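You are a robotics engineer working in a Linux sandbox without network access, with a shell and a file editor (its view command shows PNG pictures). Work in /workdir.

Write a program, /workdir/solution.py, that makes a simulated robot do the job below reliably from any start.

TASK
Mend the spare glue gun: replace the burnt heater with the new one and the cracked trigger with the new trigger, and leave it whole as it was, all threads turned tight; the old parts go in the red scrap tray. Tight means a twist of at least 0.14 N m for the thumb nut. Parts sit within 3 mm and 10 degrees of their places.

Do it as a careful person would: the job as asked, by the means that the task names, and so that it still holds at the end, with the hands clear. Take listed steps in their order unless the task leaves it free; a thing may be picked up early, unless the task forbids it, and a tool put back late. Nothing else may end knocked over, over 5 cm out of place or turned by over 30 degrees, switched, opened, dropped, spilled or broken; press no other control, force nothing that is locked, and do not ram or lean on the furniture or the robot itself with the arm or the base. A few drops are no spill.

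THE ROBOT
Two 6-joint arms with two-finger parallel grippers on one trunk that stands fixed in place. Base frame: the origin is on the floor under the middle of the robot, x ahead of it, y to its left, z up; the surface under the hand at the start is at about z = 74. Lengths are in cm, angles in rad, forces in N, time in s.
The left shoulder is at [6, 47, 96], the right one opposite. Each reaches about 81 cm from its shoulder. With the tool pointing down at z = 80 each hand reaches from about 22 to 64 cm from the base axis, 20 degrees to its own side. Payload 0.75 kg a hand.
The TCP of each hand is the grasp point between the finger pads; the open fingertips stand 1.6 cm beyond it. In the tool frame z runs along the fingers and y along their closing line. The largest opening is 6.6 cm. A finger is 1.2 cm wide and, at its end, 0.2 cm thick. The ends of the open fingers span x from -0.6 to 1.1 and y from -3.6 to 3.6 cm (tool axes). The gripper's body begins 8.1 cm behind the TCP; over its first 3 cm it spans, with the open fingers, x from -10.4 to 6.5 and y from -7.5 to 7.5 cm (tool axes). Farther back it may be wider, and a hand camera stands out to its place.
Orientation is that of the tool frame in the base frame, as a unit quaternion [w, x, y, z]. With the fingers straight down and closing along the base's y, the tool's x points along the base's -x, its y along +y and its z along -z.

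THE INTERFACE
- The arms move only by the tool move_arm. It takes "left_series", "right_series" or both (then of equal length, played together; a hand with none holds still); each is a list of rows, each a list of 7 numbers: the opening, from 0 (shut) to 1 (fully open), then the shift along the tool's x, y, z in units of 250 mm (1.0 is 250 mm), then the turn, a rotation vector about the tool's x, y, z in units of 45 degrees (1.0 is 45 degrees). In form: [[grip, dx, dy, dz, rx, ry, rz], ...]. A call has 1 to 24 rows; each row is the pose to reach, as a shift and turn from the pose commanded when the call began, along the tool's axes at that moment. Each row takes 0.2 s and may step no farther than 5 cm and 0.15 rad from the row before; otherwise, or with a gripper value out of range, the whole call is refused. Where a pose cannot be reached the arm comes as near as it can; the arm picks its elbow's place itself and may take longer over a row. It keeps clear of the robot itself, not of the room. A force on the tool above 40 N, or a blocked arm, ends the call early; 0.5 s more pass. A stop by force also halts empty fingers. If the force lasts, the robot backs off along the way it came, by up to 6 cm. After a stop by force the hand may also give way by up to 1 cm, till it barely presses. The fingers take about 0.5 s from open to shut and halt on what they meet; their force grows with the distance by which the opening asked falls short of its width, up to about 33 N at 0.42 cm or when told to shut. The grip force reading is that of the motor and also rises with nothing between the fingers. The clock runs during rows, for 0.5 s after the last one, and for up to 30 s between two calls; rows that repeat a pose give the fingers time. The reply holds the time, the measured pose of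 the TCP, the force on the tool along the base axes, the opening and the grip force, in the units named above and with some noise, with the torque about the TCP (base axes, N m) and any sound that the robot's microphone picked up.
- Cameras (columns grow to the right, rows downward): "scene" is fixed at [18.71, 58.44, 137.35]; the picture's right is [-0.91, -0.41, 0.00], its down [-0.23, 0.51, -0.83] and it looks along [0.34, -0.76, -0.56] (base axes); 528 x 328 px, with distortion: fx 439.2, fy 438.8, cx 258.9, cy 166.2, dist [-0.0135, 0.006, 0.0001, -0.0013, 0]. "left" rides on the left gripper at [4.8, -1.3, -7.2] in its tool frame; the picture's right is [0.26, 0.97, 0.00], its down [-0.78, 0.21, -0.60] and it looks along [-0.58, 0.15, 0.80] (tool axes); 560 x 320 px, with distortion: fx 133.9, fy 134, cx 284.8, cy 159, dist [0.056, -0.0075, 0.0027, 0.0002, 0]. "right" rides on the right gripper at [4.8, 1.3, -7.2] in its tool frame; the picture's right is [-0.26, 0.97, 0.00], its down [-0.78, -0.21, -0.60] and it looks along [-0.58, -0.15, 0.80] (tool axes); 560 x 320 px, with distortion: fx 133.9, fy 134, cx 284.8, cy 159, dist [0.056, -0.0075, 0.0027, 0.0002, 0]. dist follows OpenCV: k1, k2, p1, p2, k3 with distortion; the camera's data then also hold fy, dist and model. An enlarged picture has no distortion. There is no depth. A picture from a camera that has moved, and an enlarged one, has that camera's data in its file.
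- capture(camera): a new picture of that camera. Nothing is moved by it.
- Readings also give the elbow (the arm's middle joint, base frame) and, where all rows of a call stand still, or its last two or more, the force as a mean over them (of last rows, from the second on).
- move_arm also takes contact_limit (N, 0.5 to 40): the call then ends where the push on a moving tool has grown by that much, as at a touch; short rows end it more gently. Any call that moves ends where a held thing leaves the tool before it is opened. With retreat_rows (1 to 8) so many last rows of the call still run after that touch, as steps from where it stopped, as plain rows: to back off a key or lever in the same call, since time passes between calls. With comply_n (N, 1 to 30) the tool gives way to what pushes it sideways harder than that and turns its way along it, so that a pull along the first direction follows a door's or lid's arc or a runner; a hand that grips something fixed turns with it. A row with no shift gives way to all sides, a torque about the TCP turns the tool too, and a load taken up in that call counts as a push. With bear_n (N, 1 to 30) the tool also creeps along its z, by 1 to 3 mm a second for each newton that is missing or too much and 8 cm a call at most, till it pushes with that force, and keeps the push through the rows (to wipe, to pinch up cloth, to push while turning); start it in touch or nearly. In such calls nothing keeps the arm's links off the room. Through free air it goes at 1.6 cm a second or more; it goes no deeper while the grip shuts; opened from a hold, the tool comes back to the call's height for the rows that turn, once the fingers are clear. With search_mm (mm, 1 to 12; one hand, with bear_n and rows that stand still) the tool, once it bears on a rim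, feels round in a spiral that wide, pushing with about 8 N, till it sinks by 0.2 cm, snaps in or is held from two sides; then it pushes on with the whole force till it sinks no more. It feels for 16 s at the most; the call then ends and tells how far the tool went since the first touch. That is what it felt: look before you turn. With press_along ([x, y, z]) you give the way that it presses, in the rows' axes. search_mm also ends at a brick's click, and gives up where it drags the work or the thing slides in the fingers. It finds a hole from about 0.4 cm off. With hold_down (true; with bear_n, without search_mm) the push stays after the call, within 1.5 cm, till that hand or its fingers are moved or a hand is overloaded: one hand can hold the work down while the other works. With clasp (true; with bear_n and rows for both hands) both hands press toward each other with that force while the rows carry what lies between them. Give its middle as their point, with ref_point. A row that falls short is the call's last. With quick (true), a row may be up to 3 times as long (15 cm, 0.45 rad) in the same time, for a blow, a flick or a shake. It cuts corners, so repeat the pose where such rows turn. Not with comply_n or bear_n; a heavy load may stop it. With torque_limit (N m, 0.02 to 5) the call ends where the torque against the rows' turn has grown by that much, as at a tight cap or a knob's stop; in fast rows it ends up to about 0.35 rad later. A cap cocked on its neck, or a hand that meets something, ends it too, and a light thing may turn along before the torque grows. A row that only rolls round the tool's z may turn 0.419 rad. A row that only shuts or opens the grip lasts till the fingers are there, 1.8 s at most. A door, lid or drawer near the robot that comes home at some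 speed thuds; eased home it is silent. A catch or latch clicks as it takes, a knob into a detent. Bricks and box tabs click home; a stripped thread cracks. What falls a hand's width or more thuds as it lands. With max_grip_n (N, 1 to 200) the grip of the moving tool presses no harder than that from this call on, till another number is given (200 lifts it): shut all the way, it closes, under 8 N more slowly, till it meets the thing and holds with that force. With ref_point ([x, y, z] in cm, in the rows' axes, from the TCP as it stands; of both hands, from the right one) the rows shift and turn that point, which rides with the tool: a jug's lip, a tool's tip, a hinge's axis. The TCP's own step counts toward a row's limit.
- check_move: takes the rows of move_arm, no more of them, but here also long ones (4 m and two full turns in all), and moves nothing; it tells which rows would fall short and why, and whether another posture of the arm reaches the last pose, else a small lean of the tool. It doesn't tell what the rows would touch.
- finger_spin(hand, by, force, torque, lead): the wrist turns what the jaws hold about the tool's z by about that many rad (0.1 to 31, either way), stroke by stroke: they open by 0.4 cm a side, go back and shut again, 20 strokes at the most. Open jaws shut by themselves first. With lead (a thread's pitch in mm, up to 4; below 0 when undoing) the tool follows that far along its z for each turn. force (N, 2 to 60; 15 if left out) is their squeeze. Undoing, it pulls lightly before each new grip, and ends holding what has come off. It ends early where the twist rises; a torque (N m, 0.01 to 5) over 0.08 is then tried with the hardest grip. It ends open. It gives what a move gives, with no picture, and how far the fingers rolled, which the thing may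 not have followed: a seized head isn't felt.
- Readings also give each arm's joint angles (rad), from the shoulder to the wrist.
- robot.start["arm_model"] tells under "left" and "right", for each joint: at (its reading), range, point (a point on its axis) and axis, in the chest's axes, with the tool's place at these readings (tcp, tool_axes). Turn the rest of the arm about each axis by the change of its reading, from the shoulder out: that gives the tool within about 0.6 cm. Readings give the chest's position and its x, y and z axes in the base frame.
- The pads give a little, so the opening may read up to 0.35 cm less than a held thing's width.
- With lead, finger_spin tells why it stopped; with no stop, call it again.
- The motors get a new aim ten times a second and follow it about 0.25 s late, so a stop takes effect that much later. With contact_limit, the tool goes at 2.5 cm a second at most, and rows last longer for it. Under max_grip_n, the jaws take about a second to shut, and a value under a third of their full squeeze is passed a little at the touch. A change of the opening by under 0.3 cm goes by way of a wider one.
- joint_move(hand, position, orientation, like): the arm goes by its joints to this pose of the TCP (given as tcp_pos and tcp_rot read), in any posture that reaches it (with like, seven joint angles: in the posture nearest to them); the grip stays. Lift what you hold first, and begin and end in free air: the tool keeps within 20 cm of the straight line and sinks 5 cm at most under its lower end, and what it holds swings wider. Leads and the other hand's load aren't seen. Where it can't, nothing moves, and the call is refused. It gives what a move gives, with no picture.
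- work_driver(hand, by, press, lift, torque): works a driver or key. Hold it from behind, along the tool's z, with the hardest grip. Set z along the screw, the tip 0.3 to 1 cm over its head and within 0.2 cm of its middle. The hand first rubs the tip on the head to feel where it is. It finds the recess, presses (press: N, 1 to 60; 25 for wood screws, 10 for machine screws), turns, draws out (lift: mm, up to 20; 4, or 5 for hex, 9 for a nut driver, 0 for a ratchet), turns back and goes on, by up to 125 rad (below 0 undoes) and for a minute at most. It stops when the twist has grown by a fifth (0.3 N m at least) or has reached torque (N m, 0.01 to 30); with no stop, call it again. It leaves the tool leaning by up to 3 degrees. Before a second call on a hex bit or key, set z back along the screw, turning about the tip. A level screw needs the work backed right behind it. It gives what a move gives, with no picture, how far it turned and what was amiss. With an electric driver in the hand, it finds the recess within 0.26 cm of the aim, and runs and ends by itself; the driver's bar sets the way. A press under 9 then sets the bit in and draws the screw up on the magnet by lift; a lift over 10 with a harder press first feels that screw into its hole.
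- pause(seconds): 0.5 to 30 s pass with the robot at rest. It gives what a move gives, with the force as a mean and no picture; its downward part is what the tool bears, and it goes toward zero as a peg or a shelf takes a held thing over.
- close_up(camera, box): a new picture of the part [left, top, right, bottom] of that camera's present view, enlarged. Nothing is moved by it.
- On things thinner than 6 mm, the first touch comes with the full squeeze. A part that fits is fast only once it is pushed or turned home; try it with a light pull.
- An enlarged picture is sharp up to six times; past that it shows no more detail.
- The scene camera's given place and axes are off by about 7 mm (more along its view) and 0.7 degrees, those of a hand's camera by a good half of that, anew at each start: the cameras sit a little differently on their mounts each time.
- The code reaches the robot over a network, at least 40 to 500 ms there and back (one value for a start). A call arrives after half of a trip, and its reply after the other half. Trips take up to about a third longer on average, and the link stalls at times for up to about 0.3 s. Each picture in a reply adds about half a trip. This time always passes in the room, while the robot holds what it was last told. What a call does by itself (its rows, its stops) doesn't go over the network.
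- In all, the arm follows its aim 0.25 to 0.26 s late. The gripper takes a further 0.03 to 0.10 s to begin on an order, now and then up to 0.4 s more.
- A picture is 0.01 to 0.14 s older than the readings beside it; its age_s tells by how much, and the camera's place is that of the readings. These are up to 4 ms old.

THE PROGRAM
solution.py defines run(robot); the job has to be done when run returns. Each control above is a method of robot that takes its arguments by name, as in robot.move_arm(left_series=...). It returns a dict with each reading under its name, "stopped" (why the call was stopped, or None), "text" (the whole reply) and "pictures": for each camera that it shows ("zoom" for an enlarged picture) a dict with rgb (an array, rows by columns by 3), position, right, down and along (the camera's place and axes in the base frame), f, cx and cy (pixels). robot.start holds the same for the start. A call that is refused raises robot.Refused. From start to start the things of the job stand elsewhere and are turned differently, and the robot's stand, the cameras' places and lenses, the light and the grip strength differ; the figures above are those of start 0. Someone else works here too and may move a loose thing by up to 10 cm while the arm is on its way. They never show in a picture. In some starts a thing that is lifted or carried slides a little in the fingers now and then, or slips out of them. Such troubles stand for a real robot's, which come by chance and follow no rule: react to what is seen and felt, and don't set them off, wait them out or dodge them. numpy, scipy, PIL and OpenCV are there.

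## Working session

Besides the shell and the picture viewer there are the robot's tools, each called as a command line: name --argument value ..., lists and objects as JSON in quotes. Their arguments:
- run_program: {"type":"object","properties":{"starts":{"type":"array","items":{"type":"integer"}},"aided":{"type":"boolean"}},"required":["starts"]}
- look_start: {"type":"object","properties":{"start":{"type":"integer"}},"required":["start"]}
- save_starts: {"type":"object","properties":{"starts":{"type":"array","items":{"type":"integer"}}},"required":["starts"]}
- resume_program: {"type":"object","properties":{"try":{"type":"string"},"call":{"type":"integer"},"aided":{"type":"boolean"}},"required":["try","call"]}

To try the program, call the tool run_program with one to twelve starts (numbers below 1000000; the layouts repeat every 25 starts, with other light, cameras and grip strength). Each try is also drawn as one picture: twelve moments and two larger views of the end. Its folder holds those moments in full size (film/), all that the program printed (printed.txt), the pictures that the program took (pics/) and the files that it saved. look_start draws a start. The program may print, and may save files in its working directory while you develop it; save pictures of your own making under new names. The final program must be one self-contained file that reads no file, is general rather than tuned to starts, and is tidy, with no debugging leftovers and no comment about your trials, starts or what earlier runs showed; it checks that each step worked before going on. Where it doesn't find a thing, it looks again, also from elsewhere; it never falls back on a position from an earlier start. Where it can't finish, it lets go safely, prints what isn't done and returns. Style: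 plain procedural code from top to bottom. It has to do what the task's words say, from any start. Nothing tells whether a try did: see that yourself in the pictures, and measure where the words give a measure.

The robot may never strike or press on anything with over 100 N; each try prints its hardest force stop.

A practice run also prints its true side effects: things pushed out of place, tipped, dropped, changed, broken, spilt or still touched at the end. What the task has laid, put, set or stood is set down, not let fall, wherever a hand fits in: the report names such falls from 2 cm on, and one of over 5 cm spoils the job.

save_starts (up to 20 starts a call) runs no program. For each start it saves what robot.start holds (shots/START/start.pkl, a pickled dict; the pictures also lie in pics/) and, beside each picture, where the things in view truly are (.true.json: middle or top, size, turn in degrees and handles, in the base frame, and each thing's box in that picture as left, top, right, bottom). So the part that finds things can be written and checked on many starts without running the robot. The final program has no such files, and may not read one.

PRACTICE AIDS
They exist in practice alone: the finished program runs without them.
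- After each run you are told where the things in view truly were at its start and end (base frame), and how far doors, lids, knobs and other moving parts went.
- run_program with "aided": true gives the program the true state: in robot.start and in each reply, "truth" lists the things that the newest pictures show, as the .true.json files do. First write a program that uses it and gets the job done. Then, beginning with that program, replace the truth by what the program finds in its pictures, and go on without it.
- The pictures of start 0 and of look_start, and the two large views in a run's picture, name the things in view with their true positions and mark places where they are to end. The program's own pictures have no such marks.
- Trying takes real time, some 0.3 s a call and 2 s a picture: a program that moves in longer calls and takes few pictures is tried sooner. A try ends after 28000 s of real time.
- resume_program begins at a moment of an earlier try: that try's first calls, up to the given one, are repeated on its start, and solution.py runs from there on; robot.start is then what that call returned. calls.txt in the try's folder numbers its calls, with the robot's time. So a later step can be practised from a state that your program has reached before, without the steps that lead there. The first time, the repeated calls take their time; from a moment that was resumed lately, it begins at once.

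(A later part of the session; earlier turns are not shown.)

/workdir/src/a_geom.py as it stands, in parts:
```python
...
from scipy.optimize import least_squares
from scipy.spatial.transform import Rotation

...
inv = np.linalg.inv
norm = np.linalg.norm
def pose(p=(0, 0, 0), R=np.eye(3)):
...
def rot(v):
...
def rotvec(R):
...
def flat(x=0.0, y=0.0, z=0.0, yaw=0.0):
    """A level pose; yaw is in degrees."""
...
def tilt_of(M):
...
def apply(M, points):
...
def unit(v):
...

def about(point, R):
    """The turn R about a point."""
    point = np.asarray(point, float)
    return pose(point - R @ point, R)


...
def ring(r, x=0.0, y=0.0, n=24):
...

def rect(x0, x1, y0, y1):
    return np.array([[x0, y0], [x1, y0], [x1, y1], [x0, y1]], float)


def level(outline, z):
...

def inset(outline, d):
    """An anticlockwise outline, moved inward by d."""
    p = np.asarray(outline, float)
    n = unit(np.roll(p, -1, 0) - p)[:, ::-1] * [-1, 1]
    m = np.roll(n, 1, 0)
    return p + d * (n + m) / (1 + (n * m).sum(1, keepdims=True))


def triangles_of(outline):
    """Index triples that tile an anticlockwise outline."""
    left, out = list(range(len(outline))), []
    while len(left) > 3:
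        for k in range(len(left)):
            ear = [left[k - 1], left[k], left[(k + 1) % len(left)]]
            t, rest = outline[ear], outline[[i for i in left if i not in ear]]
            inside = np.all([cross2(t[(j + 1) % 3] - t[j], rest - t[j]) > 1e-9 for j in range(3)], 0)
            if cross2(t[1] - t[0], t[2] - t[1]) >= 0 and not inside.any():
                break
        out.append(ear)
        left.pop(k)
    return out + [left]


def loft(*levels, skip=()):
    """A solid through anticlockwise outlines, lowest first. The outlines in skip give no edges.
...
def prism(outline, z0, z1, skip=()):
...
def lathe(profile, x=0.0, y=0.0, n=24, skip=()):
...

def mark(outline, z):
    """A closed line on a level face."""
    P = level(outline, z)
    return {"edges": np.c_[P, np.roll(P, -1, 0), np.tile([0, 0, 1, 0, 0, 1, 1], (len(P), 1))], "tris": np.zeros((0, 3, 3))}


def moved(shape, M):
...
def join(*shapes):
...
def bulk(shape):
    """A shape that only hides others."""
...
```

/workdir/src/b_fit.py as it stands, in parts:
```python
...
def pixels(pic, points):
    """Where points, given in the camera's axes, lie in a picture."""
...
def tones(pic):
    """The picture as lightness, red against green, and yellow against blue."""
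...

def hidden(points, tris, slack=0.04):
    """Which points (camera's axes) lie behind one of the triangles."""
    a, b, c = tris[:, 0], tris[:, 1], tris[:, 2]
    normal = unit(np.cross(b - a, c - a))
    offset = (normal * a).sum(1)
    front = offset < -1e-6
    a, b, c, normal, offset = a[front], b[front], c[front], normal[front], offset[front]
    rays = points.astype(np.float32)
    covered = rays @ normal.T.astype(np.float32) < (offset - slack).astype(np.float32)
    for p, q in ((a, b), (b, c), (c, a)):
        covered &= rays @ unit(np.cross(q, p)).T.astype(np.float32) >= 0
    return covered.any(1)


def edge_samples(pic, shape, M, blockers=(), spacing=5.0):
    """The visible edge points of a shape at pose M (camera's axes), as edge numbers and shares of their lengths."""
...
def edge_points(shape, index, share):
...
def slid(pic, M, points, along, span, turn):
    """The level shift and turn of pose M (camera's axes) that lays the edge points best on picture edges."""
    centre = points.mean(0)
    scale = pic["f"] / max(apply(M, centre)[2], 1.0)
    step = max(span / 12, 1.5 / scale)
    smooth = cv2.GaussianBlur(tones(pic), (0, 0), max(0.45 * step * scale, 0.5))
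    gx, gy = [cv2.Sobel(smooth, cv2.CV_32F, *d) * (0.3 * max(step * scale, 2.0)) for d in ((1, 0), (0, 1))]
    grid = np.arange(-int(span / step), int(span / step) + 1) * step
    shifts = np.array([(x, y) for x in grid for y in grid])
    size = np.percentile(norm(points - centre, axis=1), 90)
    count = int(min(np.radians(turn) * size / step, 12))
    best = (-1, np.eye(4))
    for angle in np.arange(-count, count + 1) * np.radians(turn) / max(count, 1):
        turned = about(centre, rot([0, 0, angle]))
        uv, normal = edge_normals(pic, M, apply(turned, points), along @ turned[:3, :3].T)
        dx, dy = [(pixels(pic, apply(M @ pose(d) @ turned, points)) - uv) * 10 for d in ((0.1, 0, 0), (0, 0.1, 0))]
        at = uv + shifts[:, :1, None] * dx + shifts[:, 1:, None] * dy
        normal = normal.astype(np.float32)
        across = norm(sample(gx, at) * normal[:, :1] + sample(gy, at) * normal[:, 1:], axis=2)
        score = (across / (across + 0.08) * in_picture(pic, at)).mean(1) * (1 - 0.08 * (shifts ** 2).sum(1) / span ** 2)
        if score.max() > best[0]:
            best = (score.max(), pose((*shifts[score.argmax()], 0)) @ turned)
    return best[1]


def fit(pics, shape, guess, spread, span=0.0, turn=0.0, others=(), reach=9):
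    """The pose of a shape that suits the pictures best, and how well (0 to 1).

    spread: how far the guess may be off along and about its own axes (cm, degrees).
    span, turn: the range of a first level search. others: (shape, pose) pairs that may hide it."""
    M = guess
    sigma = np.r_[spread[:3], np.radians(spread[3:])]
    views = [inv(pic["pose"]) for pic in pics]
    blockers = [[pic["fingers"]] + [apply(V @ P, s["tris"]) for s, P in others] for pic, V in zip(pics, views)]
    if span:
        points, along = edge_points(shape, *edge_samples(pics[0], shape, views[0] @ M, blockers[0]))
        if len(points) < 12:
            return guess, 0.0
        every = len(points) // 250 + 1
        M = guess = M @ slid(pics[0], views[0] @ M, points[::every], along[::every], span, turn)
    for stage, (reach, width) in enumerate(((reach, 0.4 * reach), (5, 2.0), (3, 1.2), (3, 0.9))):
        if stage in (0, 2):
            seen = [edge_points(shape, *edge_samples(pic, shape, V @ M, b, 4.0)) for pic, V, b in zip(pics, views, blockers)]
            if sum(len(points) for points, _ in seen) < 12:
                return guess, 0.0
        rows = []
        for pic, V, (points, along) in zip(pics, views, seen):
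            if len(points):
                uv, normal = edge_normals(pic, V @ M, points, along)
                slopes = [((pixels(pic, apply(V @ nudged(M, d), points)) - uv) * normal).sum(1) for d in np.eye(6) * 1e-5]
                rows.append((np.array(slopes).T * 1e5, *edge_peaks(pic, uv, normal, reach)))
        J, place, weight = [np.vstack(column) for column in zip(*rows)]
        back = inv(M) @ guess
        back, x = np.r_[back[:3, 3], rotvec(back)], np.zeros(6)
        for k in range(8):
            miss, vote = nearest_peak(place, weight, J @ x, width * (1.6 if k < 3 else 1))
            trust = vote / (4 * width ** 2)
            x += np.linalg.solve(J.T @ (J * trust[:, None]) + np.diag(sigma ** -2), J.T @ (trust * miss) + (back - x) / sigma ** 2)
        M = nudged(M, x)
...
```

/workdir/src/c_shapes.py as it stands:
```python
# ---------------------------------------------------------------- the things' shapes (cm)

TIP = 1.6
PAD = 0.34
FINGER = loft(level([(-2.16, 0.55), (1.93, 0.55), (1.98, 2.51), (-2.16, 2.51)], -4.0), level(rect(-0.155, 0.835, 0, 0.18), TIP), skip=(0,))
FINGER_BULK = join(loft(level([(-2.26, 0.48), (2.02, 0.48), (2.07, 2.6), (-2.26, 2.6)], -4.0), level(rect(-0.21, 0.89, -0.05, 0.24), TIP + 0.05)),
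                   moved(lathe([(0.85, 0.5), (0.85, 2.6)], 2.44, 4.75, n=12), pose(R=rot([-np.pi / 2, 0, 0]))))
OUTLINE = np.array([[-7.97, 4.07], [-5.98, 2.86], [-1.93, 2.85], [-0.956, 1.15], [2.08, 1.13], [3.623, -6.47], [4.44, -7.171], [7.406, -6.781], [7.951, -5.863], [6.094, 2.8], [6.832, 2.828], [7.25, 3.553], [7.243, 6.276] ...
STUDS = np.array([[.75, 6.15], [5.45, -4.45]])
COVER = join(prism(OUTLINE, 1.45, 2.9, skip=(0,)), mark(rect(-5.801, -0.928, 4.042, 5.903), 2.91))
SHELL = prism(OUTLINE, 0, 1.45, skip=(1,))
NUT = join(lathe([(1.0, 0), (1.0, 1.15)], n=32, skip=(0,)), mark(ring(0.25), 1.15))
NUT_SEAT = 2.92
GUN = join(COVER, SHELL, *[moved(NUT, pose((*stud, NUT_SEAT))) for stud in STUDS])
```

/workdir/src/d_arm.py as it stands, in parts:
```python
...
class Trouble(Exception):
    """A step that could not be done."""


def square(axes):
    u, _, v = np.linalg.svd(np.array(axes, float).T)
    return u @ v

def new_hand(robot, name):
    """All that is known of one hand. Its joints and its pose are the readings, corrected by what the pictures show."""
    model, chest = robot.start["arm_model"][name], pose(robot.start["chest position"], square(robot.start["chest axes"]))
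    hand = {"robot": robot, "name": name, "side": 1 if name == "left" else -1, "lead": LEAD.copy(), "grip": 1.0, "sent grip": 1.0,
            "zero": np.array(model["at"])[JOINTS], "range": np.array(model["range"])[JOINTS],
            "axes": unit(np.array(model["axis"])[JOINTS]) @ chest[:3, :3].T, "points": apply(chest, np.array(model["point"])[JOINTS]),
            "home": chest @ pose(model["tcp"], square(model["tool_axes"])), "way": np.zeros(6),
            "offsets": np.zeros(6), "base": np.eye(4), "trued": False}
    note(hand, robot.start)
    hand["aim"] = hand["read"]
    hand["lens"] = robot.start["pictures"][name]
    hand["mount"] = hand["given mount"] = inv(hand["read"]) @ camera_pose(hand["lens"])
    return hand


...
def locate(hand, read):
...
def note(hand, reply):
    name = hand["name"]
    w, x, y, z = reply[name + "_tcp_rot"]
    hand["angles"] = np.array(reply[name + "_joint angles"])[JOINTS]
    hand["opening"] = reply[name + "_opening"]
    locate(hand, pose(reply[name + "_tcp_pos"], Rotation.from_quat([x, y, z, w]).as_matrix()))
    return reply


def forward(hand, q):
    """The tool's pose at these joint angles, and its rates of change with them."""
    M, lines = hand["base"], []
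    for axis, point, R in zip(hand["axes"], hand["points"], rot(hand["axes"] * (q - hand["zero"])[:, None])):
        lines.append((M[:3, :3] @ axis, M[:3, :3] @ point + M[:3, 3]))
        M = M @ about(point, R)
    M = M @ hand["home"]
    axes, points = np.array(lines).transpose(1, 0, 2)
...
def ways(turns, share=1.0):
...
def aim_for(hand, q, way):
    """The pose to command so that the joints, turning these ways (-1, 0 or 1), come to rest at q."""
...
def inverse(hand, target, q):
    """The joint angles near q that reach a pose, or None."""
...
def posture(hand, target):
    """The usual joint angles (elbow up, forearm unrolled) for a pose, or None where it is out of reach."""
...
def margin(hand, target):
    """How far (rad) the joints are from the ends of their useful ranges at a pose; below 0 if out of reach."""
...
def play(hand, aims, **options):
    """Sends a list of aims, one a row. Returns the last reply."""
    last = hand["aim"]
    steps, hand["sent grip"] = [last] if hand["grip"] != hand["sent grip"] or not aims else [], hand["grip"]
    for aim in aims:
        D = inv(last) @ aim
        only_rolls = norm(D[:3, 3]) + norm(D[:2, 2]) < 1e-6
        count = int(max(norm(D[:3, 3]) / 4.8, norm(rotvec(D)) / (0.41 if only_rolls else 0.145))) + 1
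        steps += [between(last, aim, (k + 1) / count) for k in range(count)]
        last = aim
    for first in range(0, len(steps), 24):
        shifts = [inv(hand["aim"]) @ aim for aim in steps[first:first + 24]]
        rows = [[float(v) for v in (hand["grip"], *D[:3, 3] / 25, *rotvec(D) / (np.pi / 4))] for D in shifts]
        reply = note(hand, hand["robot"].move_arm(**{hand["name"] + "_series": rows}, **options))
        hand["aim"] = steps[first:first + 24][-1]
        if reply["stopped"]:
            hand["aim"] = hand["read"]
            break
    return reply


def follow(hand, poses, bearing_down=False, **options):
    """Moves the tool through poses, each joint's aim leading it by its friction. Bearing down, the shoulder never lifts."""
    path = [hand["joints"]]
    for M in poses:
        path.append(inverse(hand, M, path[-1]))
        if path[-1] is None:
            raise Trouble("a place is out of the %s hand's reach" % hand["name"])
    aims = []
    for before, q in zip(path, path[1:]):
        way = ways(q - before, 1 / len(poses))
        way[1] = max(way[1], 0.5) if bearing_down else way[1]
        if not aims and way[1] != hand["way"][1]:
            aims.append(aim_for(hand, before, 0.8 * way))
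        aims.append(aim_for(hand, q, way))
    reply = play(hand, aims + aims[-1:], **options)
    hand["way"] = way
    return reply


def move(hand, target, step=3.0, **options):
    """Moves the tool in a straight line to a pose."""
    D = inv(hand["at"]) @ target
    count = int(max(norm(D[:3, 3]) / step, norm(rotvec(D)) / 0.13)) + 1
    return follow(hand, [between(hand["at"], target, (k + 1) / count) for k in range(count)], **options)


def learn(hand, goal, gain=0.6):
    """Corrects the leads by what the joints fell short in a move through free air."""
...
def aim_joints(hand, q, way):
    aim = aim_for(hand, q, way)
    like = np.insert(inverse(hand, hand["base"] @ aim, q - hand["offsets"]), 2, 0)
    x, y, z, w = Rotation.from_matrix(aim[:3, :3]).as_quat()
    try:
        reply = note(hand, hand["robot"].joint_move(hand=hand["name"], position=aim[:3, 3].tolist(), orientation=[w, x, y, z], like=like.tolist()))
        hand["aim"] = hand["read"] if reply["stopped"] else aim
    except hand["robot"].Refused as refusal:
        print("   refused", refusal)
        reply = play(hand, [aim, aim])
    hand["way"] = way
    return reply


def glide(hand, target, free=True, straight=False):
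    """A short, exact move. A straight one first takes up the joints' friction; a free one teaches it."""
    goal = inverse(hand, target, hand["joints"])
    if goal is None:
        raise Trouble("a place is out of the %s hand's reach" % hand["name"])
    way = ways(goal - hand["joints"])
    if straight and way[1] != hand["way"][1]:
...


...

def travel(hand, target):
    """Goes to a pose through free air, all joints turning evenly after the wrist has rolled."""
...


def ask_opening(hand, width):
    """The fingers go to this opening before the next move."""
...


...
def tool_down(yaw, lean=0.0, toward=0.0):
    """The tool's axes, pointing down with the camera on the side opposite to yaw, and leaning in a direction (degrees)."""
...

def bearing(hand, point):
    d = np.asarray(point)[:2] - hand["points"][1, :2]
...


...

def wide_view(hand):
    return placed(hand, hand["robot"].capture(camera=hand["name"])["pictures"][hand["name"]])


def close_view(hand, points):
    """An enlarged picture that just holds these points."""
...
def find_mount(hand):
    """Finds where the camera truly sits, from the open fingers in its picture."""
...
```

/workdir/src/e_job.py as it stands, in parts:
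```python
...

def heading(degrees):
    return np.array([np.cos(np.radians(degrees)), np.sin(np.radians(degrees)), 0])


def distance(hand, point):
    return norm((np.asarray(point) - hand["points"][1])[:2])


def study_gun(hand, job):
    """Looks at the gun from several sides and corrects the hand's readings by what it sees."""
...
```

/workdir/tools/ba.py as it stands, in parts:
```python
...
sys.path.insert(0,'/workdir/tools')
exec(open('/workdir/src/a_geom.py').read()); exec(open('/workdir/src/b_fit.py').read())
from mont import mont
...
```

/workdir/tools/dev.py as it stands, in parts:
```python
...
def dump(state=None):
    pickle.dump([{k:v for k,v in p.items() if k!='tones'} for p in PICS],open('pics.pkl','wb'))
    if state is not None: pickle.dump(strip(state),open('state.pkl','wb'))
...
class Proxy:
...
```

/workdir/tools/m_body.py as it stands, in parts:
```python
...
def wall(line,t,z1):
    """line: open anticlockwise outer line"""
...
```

View /workdir/view/a.png

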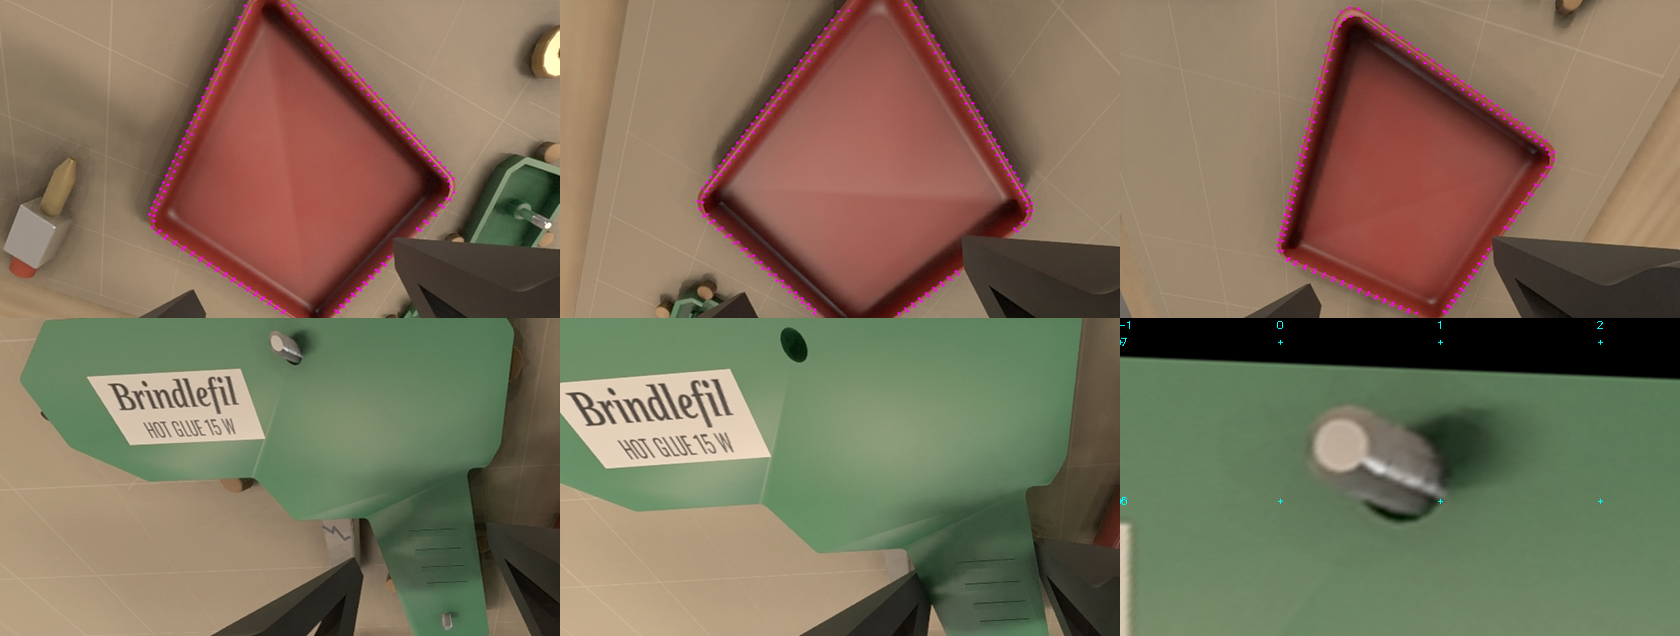

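```bash
cd /workdir && python3 - <<'E'
s=open('src/a_geom.py').read()
s=s.replace('''def about(point, R):''','''def heading(degrees):
    return np.array([np.cos(np.radians(degrees)), np.sin(np.radians(degrees)), 0])


def raised(M, height):
    return pose((0, 0, height)) @ M


def about(point, R):''')
s=s.replace('''def rect(x0, x1, y0, y1):''','''def arc(r, x, y, first, last, n):
    a = np.radians(np.linspace(first, last, n))
    return np.c_[x + r * np.cos(a), y + r * np.sin(a)]


def rect(x0, x1, y0, y1):''')
a=s.index('def inset('); b=s.index('def triangles_of')
s=s[:a]+s[b:]
s=s.replace('''def mark(outline, z):''','''def wall(line, thickness, height):
    """A wall to the left of an open line."""
    n = unit(np.diff(line, axis=0))[:, ::-1] * [-1, 1]
    a, b = np.vstack([n[:1], n]), np.vstack([n, n[-1:]])
    inner = line + thickness * (a + b) / (1 + (a * b).sum(1, keepdims=True))
    return prism(np.vstack([line, inner[::-1]]), 0, height, skip=(0,))


def mark(outline, z):''')
s=s.rstrip('\n')+'''


def dots_on(shape, spacing):
    """Points all over a shape's faces."""
    points = []
    for a, b, c in shape["tris"]:
        n = int(max(norm(b - a), norm(c - a), norm(c - b)) / spacing) + 1
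        u, v = np.array([(i, j) for i in range(n + 1) for j in range(n + 1 - i)]).T[:, :, None] / n
        points.append(a + u * (b - a) + v * (c - a))
    points = np.vstack(points)
    points = points[np.argsort(-points[:, 2], kind="stable")]
    return points[np.unique(np.round(points / spacing), axis=0, return_index=True)[1]]


'''
s=s.replace("from scipy.spatial.transform import Rotation","from scipy.spatial import cKDTree\nfrom scipy.spatial.transform import Rotation")
open('src/a_geom.py','w').write(s)

s=open('src/b_fit.py').read()
s=s.replace('''    """The level shift and turn of pose M (camera's axes) that lays the edge points best on picture edges."""''','''    """The level shift and turn of the frame M (camera's axes) that lays the edge points best on picture edges, and how well."""''')
s=s.replace('''    step = max(span / 12, 1.5 / scale)
    smooth = cv2.GaussianBlur(tones(pic), (0, 0), max(0.45 * step * scale, 0.5))
    gx, gy = [cv2.Sobel(smooth, cv2.CV_32F, *d) * (0.3 * max(step * scale, 2.0)) for d in ((1, 0), (0, 1))]
    grid = np.arange(-int(span / step), int(span / step) + 1) * step
''','''    stride = max(round(span * scale / 9), 2)
    gx, gy = slopes(pic, stride)
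    step = stride / scale
    grid = np.arange(-int(span / step), int(span / step) + 1) * step
''')
s=s.replace("best = (-1, np.eye(4))","best = (np.eye(4), -1)").replace("if score.max() > best[0]:\n            best = (score.max(), pose((*shifts[score.argmax()], 0)) @ turned)\n    return best[1]","if score.max() > best[1]:\n            best = (pose((*shifts[score.argmax()], 0)) @ turned, score.max())\n    return best")
s=s.replace('''def hidden(points''','''def slopes(pic, stride):
    """How the tones change to the right and downward over so many pixels."""
    if ("slopes", stride) not in pic:
        smooth = cv2.GaussianBlur(tones(pic), (0, 0), 0.45 * stride)
        pic["slopes", stride] = [cv2.Sobel(smooth, cv2.CV_32F, *d) * (0.3 * stride) for d in ((1, 0), (0, 1))]
    return pic["slopes", stride]


def hidden(points''')
s=s.replace('''def fit(pics, shape''','''def rough_fit(pic, shape, M, span, turn, blockers, most=250):
    """The best pose within a level shift of span (cm) and turn (degrees) of M, and how well it suits."""
    V = inv(pic["pose"])
    points, along = edge_points(shape, *edge_samples(pic, shape, V @ M, blockers))
    if len(points) < 12:
        return M, 0.0
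    every = len(points) // most + 1
    shift, score = slid(pic, V, apply(M, points[::every]), along[::every] @ M[:3, :3].T, span, turn)
    return shift @ M, score


def blockers_in(pic, others):
    return [pic["fingers"]] + [apply(inv(pic["pose"]) @ M, shape["tris"]) for shape, M in others]


def fit(pics, shape''')
a=s.index("    M = guess\n    sigma"); b=s.index("    for stage,")
s=s[:a]+'''    sigma = np.r_[spread[:3], np.radians(spread[3:])]
    views, blockers = [inv(pic["pose"]) for pic in pics], [blockers_in(pic, others) for pic in pics]
    if span:
        guess = rough_fit(pics[0], shape, guess, span, turn, blockers[0])[0]
    M = guess
'''+s[b:]
s=s.replace("slopes = [((pixels","rates = [((pixels").replace("np.array(slopes).T","np.array(rates).T")
open('src/b_fit.py','w').write(s)

open('src/c_shapes.py','w').write('''# ---------------------------------------------------------------- the things' shapes (cm)
# The gun's own axes: x toward its rear, y toward its top, z up from the board.

TIP = 1.6
PAD = 0.34
FINGER = loft(level([(-2.16, 0.55), (1.93, 0.55), (1.98, 2.51), (-2.16, 2.51)], -4.0), level(rect(-0.155, 0.835, 0, 0.18), TIP), skip=(0,))
FINGER_BULK = join(loft(level([(-2.26, 0.48), (2.02, 0.48), (2.07, 2.6), (-2.26, 2.6)], -4.0), level(rect(-0.21, 0.89, -0.05, 0.24), TIP + 0.05)),
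                   moved(lathe([(0.85, 0.5), (0.85, 2.6)], 2.44, 4.75, n=12), pose(R=rot([-np.pi / 2, 0, 0]))))

OUTLINE = np.array([(-7.99, 4.06), (-5.96, 2.85), (-1.92, 2.85), (-0.94, 1.13), (2.1, 1.12), (3.64, -6.47), (4.46, -7.17), (7.44, -6.77),
                    (7.96, -5.85), (6.1, 2.8), (6.85, 2.85), (7.25, 3.55), (7.25, 6.3), (6.44, 7.08), (-5.96, 7.05), (-7.99, 5.83)])
STUDS = np.array([(0.75, 6.15), (5.45, -4.45)])
STUD = lathe([(0.25, 1.3), (0.25, 3.65), (0.17, 3.8)], n=16, skip=(0, 1))
BODY = join(prism(OUTLINE, 0, 0.3, skip=(1,)), wall(OUTLINE[:4], 0.31, 1.3), wall(np.vstack([(1.72, 1.13), OUTLINE[4:]]), 0.31, 1.3),
            *[join(lathe([(0.5, 0.3), (0.5, 1.3)], *stud, n=16, skip=(0,)), moved(STUD, pose((*stud, 0)))) for stud in STUDS])
COVER = join(prism(OUTLINE, 0, 1.6, skip=(0,)), mark(rect(-5.8, -0.93, 4.04, 5.9), 1.61), *[mark(ring(0.32, *stud), 1.61) for stud in STUDS])
NUT = join(lathe([(1.0, 0), (1.0, 1.15)], n=32, skip=(0,)), mark(ring(0.25), 1.15))
FEEDER = prism(rect(-1.31, 1.31, -0.91, 0.91), 0, 1.32, skip=(0,))
LINK = join(prism(np.vstack([arc(0.65, 1.6, 0, -125, 125, 17), arc(0.65, -1.6, 0, 55, 305, 17)]), 0, 0.7),
            mark(ring(0.29, 1.6), 0.7), mark(ring(0.29, -1.6), 0.7))
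TRIGGER_PIN = (1.7, 0.3)
TRIGGER = join(prism(np.vstack([arc(0.85, 0, 0, 42, 338, 22), arc(0.45, *TRIGGER_PIN, -80, 100, 9)]), 0, 1.42), mark(ring(0.33), 1.42),
               prism([(0.74, -0.79), (-0.77, -0.77), (-1.28, -5.03), (-0.92, -5.36), (-0.06, -5.06)], 0, 1.42),
               lathe([(0.21, 1.42), (0.21, 1.75), (0.13, 2.0)], *TRIGGER_PIN, n=12, skip=(0, 1)))
HEATER_AXIS = pose((0, 0, 1), rot([0, np.pi / 2, 0]))
HEATER = join(prism(rect(-1.82, 1.82, -0.99, 0.99), 0.04, 1.96), moved(lathe([(0.7, 1.82), (0.7, 3.52)]), HEATER_AXIS),
              moved(lathe([(0.15, -5.87), (0.5, -4.65), (0.5, -1.82)], skip=(1,)), HEATER_AXIS))
TRAY_RIM = np.vstack([(6.5, 0.02), arc(1, 5.5, 5.25, 0, 90, 4), arc(1, -5.5, 5.25, 90, 180, 4), arc(1, -5.5, -5.25, 180, 270, 4),
                      arc(1, 5.5, -5.25, 270, 360, 4), (6.5, 0)])
TRAY = join(wall(TRAY_RIM, 0.24, 2.5), bulk(prism(rect(-6, 6, -5.7, 5.7), 0, 0.4)))

# Flat room to put things down: its middle and half its size, in the gun's and in the tray's axes.
BOARD_ROOM = ((-0.8, -2.75, 0), (35.5, 14.5))
TRAY_ROOM = ((0, 0, 0.4), (5.4, 5.1))

# A kind of thing. colour and spot: what to look for, and where on it. turns: turns that leave it alike.
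# grip: where the fingertips' middle goes, with the headings that the tool may take there and the width between the pads.
# entry: how far it has to be lifted to come clear of its seat in the gun.
KINDS = {
    "body": {"shape": BODY, "colour": "green", "spot": (1.7, 2.2, 2.9), "area": 100},
    "feeder": {"shape": FEEDER},
    "tray": {"shape": TRAY, "colour": "red", "spot": (0, 0, 1.5), "area": 160, "turns": (0, 180)},
    "cover": {"shape": COVER, "colour": "green", "spot": (1.7, 2.2, 1.6), "area": 90,
              "grip": (4.4, -0.5, 0.7), "headings": (101.5, -78.5), "width": 4.3, "entry": 2.55},
    "nut": {"shape": NUT, "colour": "brass", "spot": (0, 0, 0.9), "area": 3.5, "turns": range(0, 360, 30),
            "grip": (0, 0, 0.35), "headings": range(0, 360, 30), "width": 2.0, "entry": 0.45},
    "link": {"shape": LINK, "colour": "dark", "spot": (0, 0, 0.6), "area": 5, "turns": (0, 180),
             "grip": (0, 0, 0.13), "headings": (0, 180), "width": 1.1, "entry": 0.55},
    "heater": {"shape": HEATER, "colour": "red", "spot": (2.7, 0, 1.2), "area": 2.4,
               "grip": (-0.1, 0, 1.17), "headings": (0, 180), "width": 2.0, "entry": 1.0},
    "trigger": {"shape": TRIGGER, "colour": "orange", "spot": (0, -1.8, 1.1), "area": 10,
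                "grip": (-0.25, -2.3, 0.5), "headings": (-99, 81), "width": 1.42, "entry": 1.5},
}

# Where the parts sit in the gun.
NUT_TIGHT, NUT_FREE = 2.92, 3.42
SEATS = {"cover": flat(z=1.3), "feeder": flat(4.25, 4.95, 0.33), "link": flat(3.2, 3.75, 1.82, 49), "heater": flat(-3.96, 4.95, 0.3),
         "trigger": flat(0.45, 2.25, 0.35, 0.5)}
''')

s=open('src/d_arm.py').read()
s=s.replace('''    """A step that could not be done."""
''','''    """A step that could not be done."""


class Setback(Exception):
    """A try that went wrong and may be repeated."""
''')
s=s.replace('''"offsets": np.zeros(6), "base": np.eye(4), "trued": False}''','''"offsets": np.zeros(6), "base": np.eye(4), "trued": False, "resting": False, "holds": None}''')
s=s.replace('''    locate(hand, pose(reply[name + "_tcp_pos"], Rotation.from_quat([x, y, z, w]).as_matrix()))
    return reply
''','''    locate(hand, pose(reply[name + "_tcp_pos"], Rotation.from_quat([x, y, z, w]).as_matrix()))
    if reply["stopped"]:
        hand["aim"] = hand["read"]
    thing = hand["holds"]
    if thing:
        thing["pose"] = hand["at"] @ thing["held"]
        if hand["opening"] < 0.55 * thing["width"] or "left the tool" in (reply["stopped"] or ""):
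            hand["holds"], thing["lost"] = None, True
            raise Setback("the %s slipped out of the fingers" % thing["name"])
    return reply
''')
s=s.replace('''        reply = note(hand, hand["robot"].move_arm(**{hand["name"] + "_series": rows}, **options))
        hand["aim"] = steps[first:first + 24][-1]
        if reply["stopped"]:
            hand["aim"] = hand["read"]
            break
''','''        hand["aim"] = steps[first:first + 24][-1]
        reply = note(hand, hand["robot"].move_arm(**{hand["name"] + "_series": rows}, **options))
        if reply["stopped"]:
            break
''')
s=s.replace('''            raise Trouble("a place is out of the %s hand's reach" % hand["name"])''','''            raise Setback("a place is out of the %s hand's reach" % hand["name"])''')
s=s.replace('''        raise Trouble("a place is out of the %s hand's reach" % hand["name"])''','''        raise Setback("a place is out of the %s hand's reach" % hand["name"])''')
a=s.index("    try:\n        reply = note(hand, hand[\"robot\"].joint_move"); b=s.index("def glide")
s=s[:a]+'''    hand["way"] = way
    try:
        reply = hand["robot"].joint_move(hand=hand["name"], position=aim[:3, 3].tolist(), orientation=[w, x, y, z], like=like.tolist())
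    except hand["robot"].Refused:
        return play(hand, [aim, aim])
    hand["aim"] = aim
    return note(hand, reply)


'''+s[b:]
a=s.index("def travel"); b=s.index("def ask_opening")
s=s[:a]+'''def lowest(hand, M):
    """The height of the lowest point of the fingertips and of what they hold, with the tool at M."""
    tips = level(rect(-0.2, 0.9, -hand["opening"] / 2, hand["opening"] / 2), TIP)
    points = np.vstack([tips, apply(hand["holds"]["held"], hand["holds"]["dots"])]) if hand["holds"] else tips
    return apply(M, points)[:, 2].min()


def at_height(hand, M, height):
    """The pose M, raised if need be so that nothing of the hand or its load is below a height."""
    return raised(M, max(0.0, height - lowest(hand, M)))


def travel(hand, target):
    """Goes to a pose through free air, the joints turning evenly and the lowest point rising or sinking evenly."""
    goal = posture(hand, target)
    if goal is None:
        raise Setback("a place is out of the %s hand's reach" % hand["name"])
    start, aims = hand["joints"].copy(), []
    heights = lowest(hand, hand["at"]), lowest(hand, target)
    roll = np.degrees(goal[5] - start[5] - goal[0] + start[0])
    if abs(roll) > 30 and abs(start[5] + np.radians(roll)) < 3.0 and tilt_of(hand["at"]) > (178 if hand["holds"] else 168):
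        count = int(abs(roll) / 23) + 1
        aims = [hand["aim"] @ flat(yaw=roll * (k + 1) / count) for k in range(count)]
        start[5] += np.radians(roll)
    D = inv(forward(hand, start)[0]) @ target
    count = int(max(norm(D[:3, 3]) / 4.0, norm(rotvec(D)) / 0.125, abs(goal[5] - start[5]) / 0.3)) + 1
    before = start
    for share in np.arange(1, count + 1) / count:
        q = start + (goal - start) * share
        M = forward(hand, q)[0]
        levelled = inverse(hand, raised(M, heights[0] + share * (heights[1] - heights[0]) - lowest(hand, M)), q)
        q = q if levelled is None else levelled
        way, before = ways(q - before, 1 / count), q
        aims.append(aim_for(hand, q, way))
    reply = play(hand, aims + aims[-1:])
    hand["way"] = way
    if reply["stopped"]:
        raise Setback("the %s hand was stopped on its way" % hand["name"])
    learn(hand, goal, 0.2)


'''+s[b:]
s=s.replace('''def bearing(hand, point):''','''def distance(hand, point):
    return norm(np.asarray(point)[:2] - hand["points"][1, :2])


def bearing(hand, point):''')
a=s.index("def wide_view"); b=s.index("def close_view")
s=s[:a]+s[b:]
open('src/d_arm.py','w').write(s)
E
mv src/e_job.py tools/old_job.py
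cat > solution.py <<'E'
exec(open('/workdir/tools/dev.py').read())
def run(robot):
    robot=Proxy(robot)
    L,R=new_hand(robot,'left'),new_hand(robot,'right')
    truth={}
    def keep(): 
        for t in (robot.last or robot.start).get('truth',[]):
            if 'centre' in t: truth[t['name']]=t
    keep()
    try:
        travel(L,pose((36,42,100),tool_down(0)))
        for k,pt in enumerate([(42,-4),(38,-26),(54,-24),(54,-2),(30,-8),(44,-40)]):
            pt=np.array([*pt,76.]); way=bearing(R,pt); d=distance(R,pt)
            travel(R,pose(pt+heading(way)*min(1.8,54-d)+(0,0,17),tool_down(way,np.clip(1.5*(d-52),0,20),way)))
            if not k: print(find_mount(R))
            close_view(R,pt+level(ring(14,n=8),0))['tag']='survey'; keep()
        for n in ('new heater','new trigger'):
            pt=np.array(truth[n]['centre']); way=bearing(R,pt); d=distance(R,pt)
            for turn in (-35,35):
                travel(R,pose(pt+heading(way)*min(2,57-d)+(0,0,9),tool_down(way+turn,np.clip(2*(d-55),0,20),way)))
                close_view(R,pt+level(ring(7,n=8),0))['tag']=n
    finally: dump(truth)
E
sed -i "s/if k!='tones'}/if k not in('tones','hues') and not isinstance(k,tuple)}/" tools/dev.py
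python3 - <<'E'
exec(open('/workdir/tools/dev.py').read())
st=pickle.load(open('/workdir/shots/0/start.pkl','rb'))
class Rb: start=st
h=new_hand(Rb,'right')
t=time.time()
for k in range(100): m=margin(h,pose((45,-10,78),tool_down(k*3.6,15,30)))
print((time.time()-t)*10,'ms')
for n,k in KINDS.items():
    t=time.time(); print(n,len(k['shape']['tris']),len(dots_on(k['shape'],.35)),round(time.time()-t,2))
E
```

```text
4.384329319000244 ms
body 492 2956 0.11
feeder 12 210 0.0
tray 152 4510 0.06
cover 60 2612 0.04
nut 124 122 0.01
link 132 162 0.01
heater 244 496 0.02
trigger 204 365 0.01
```

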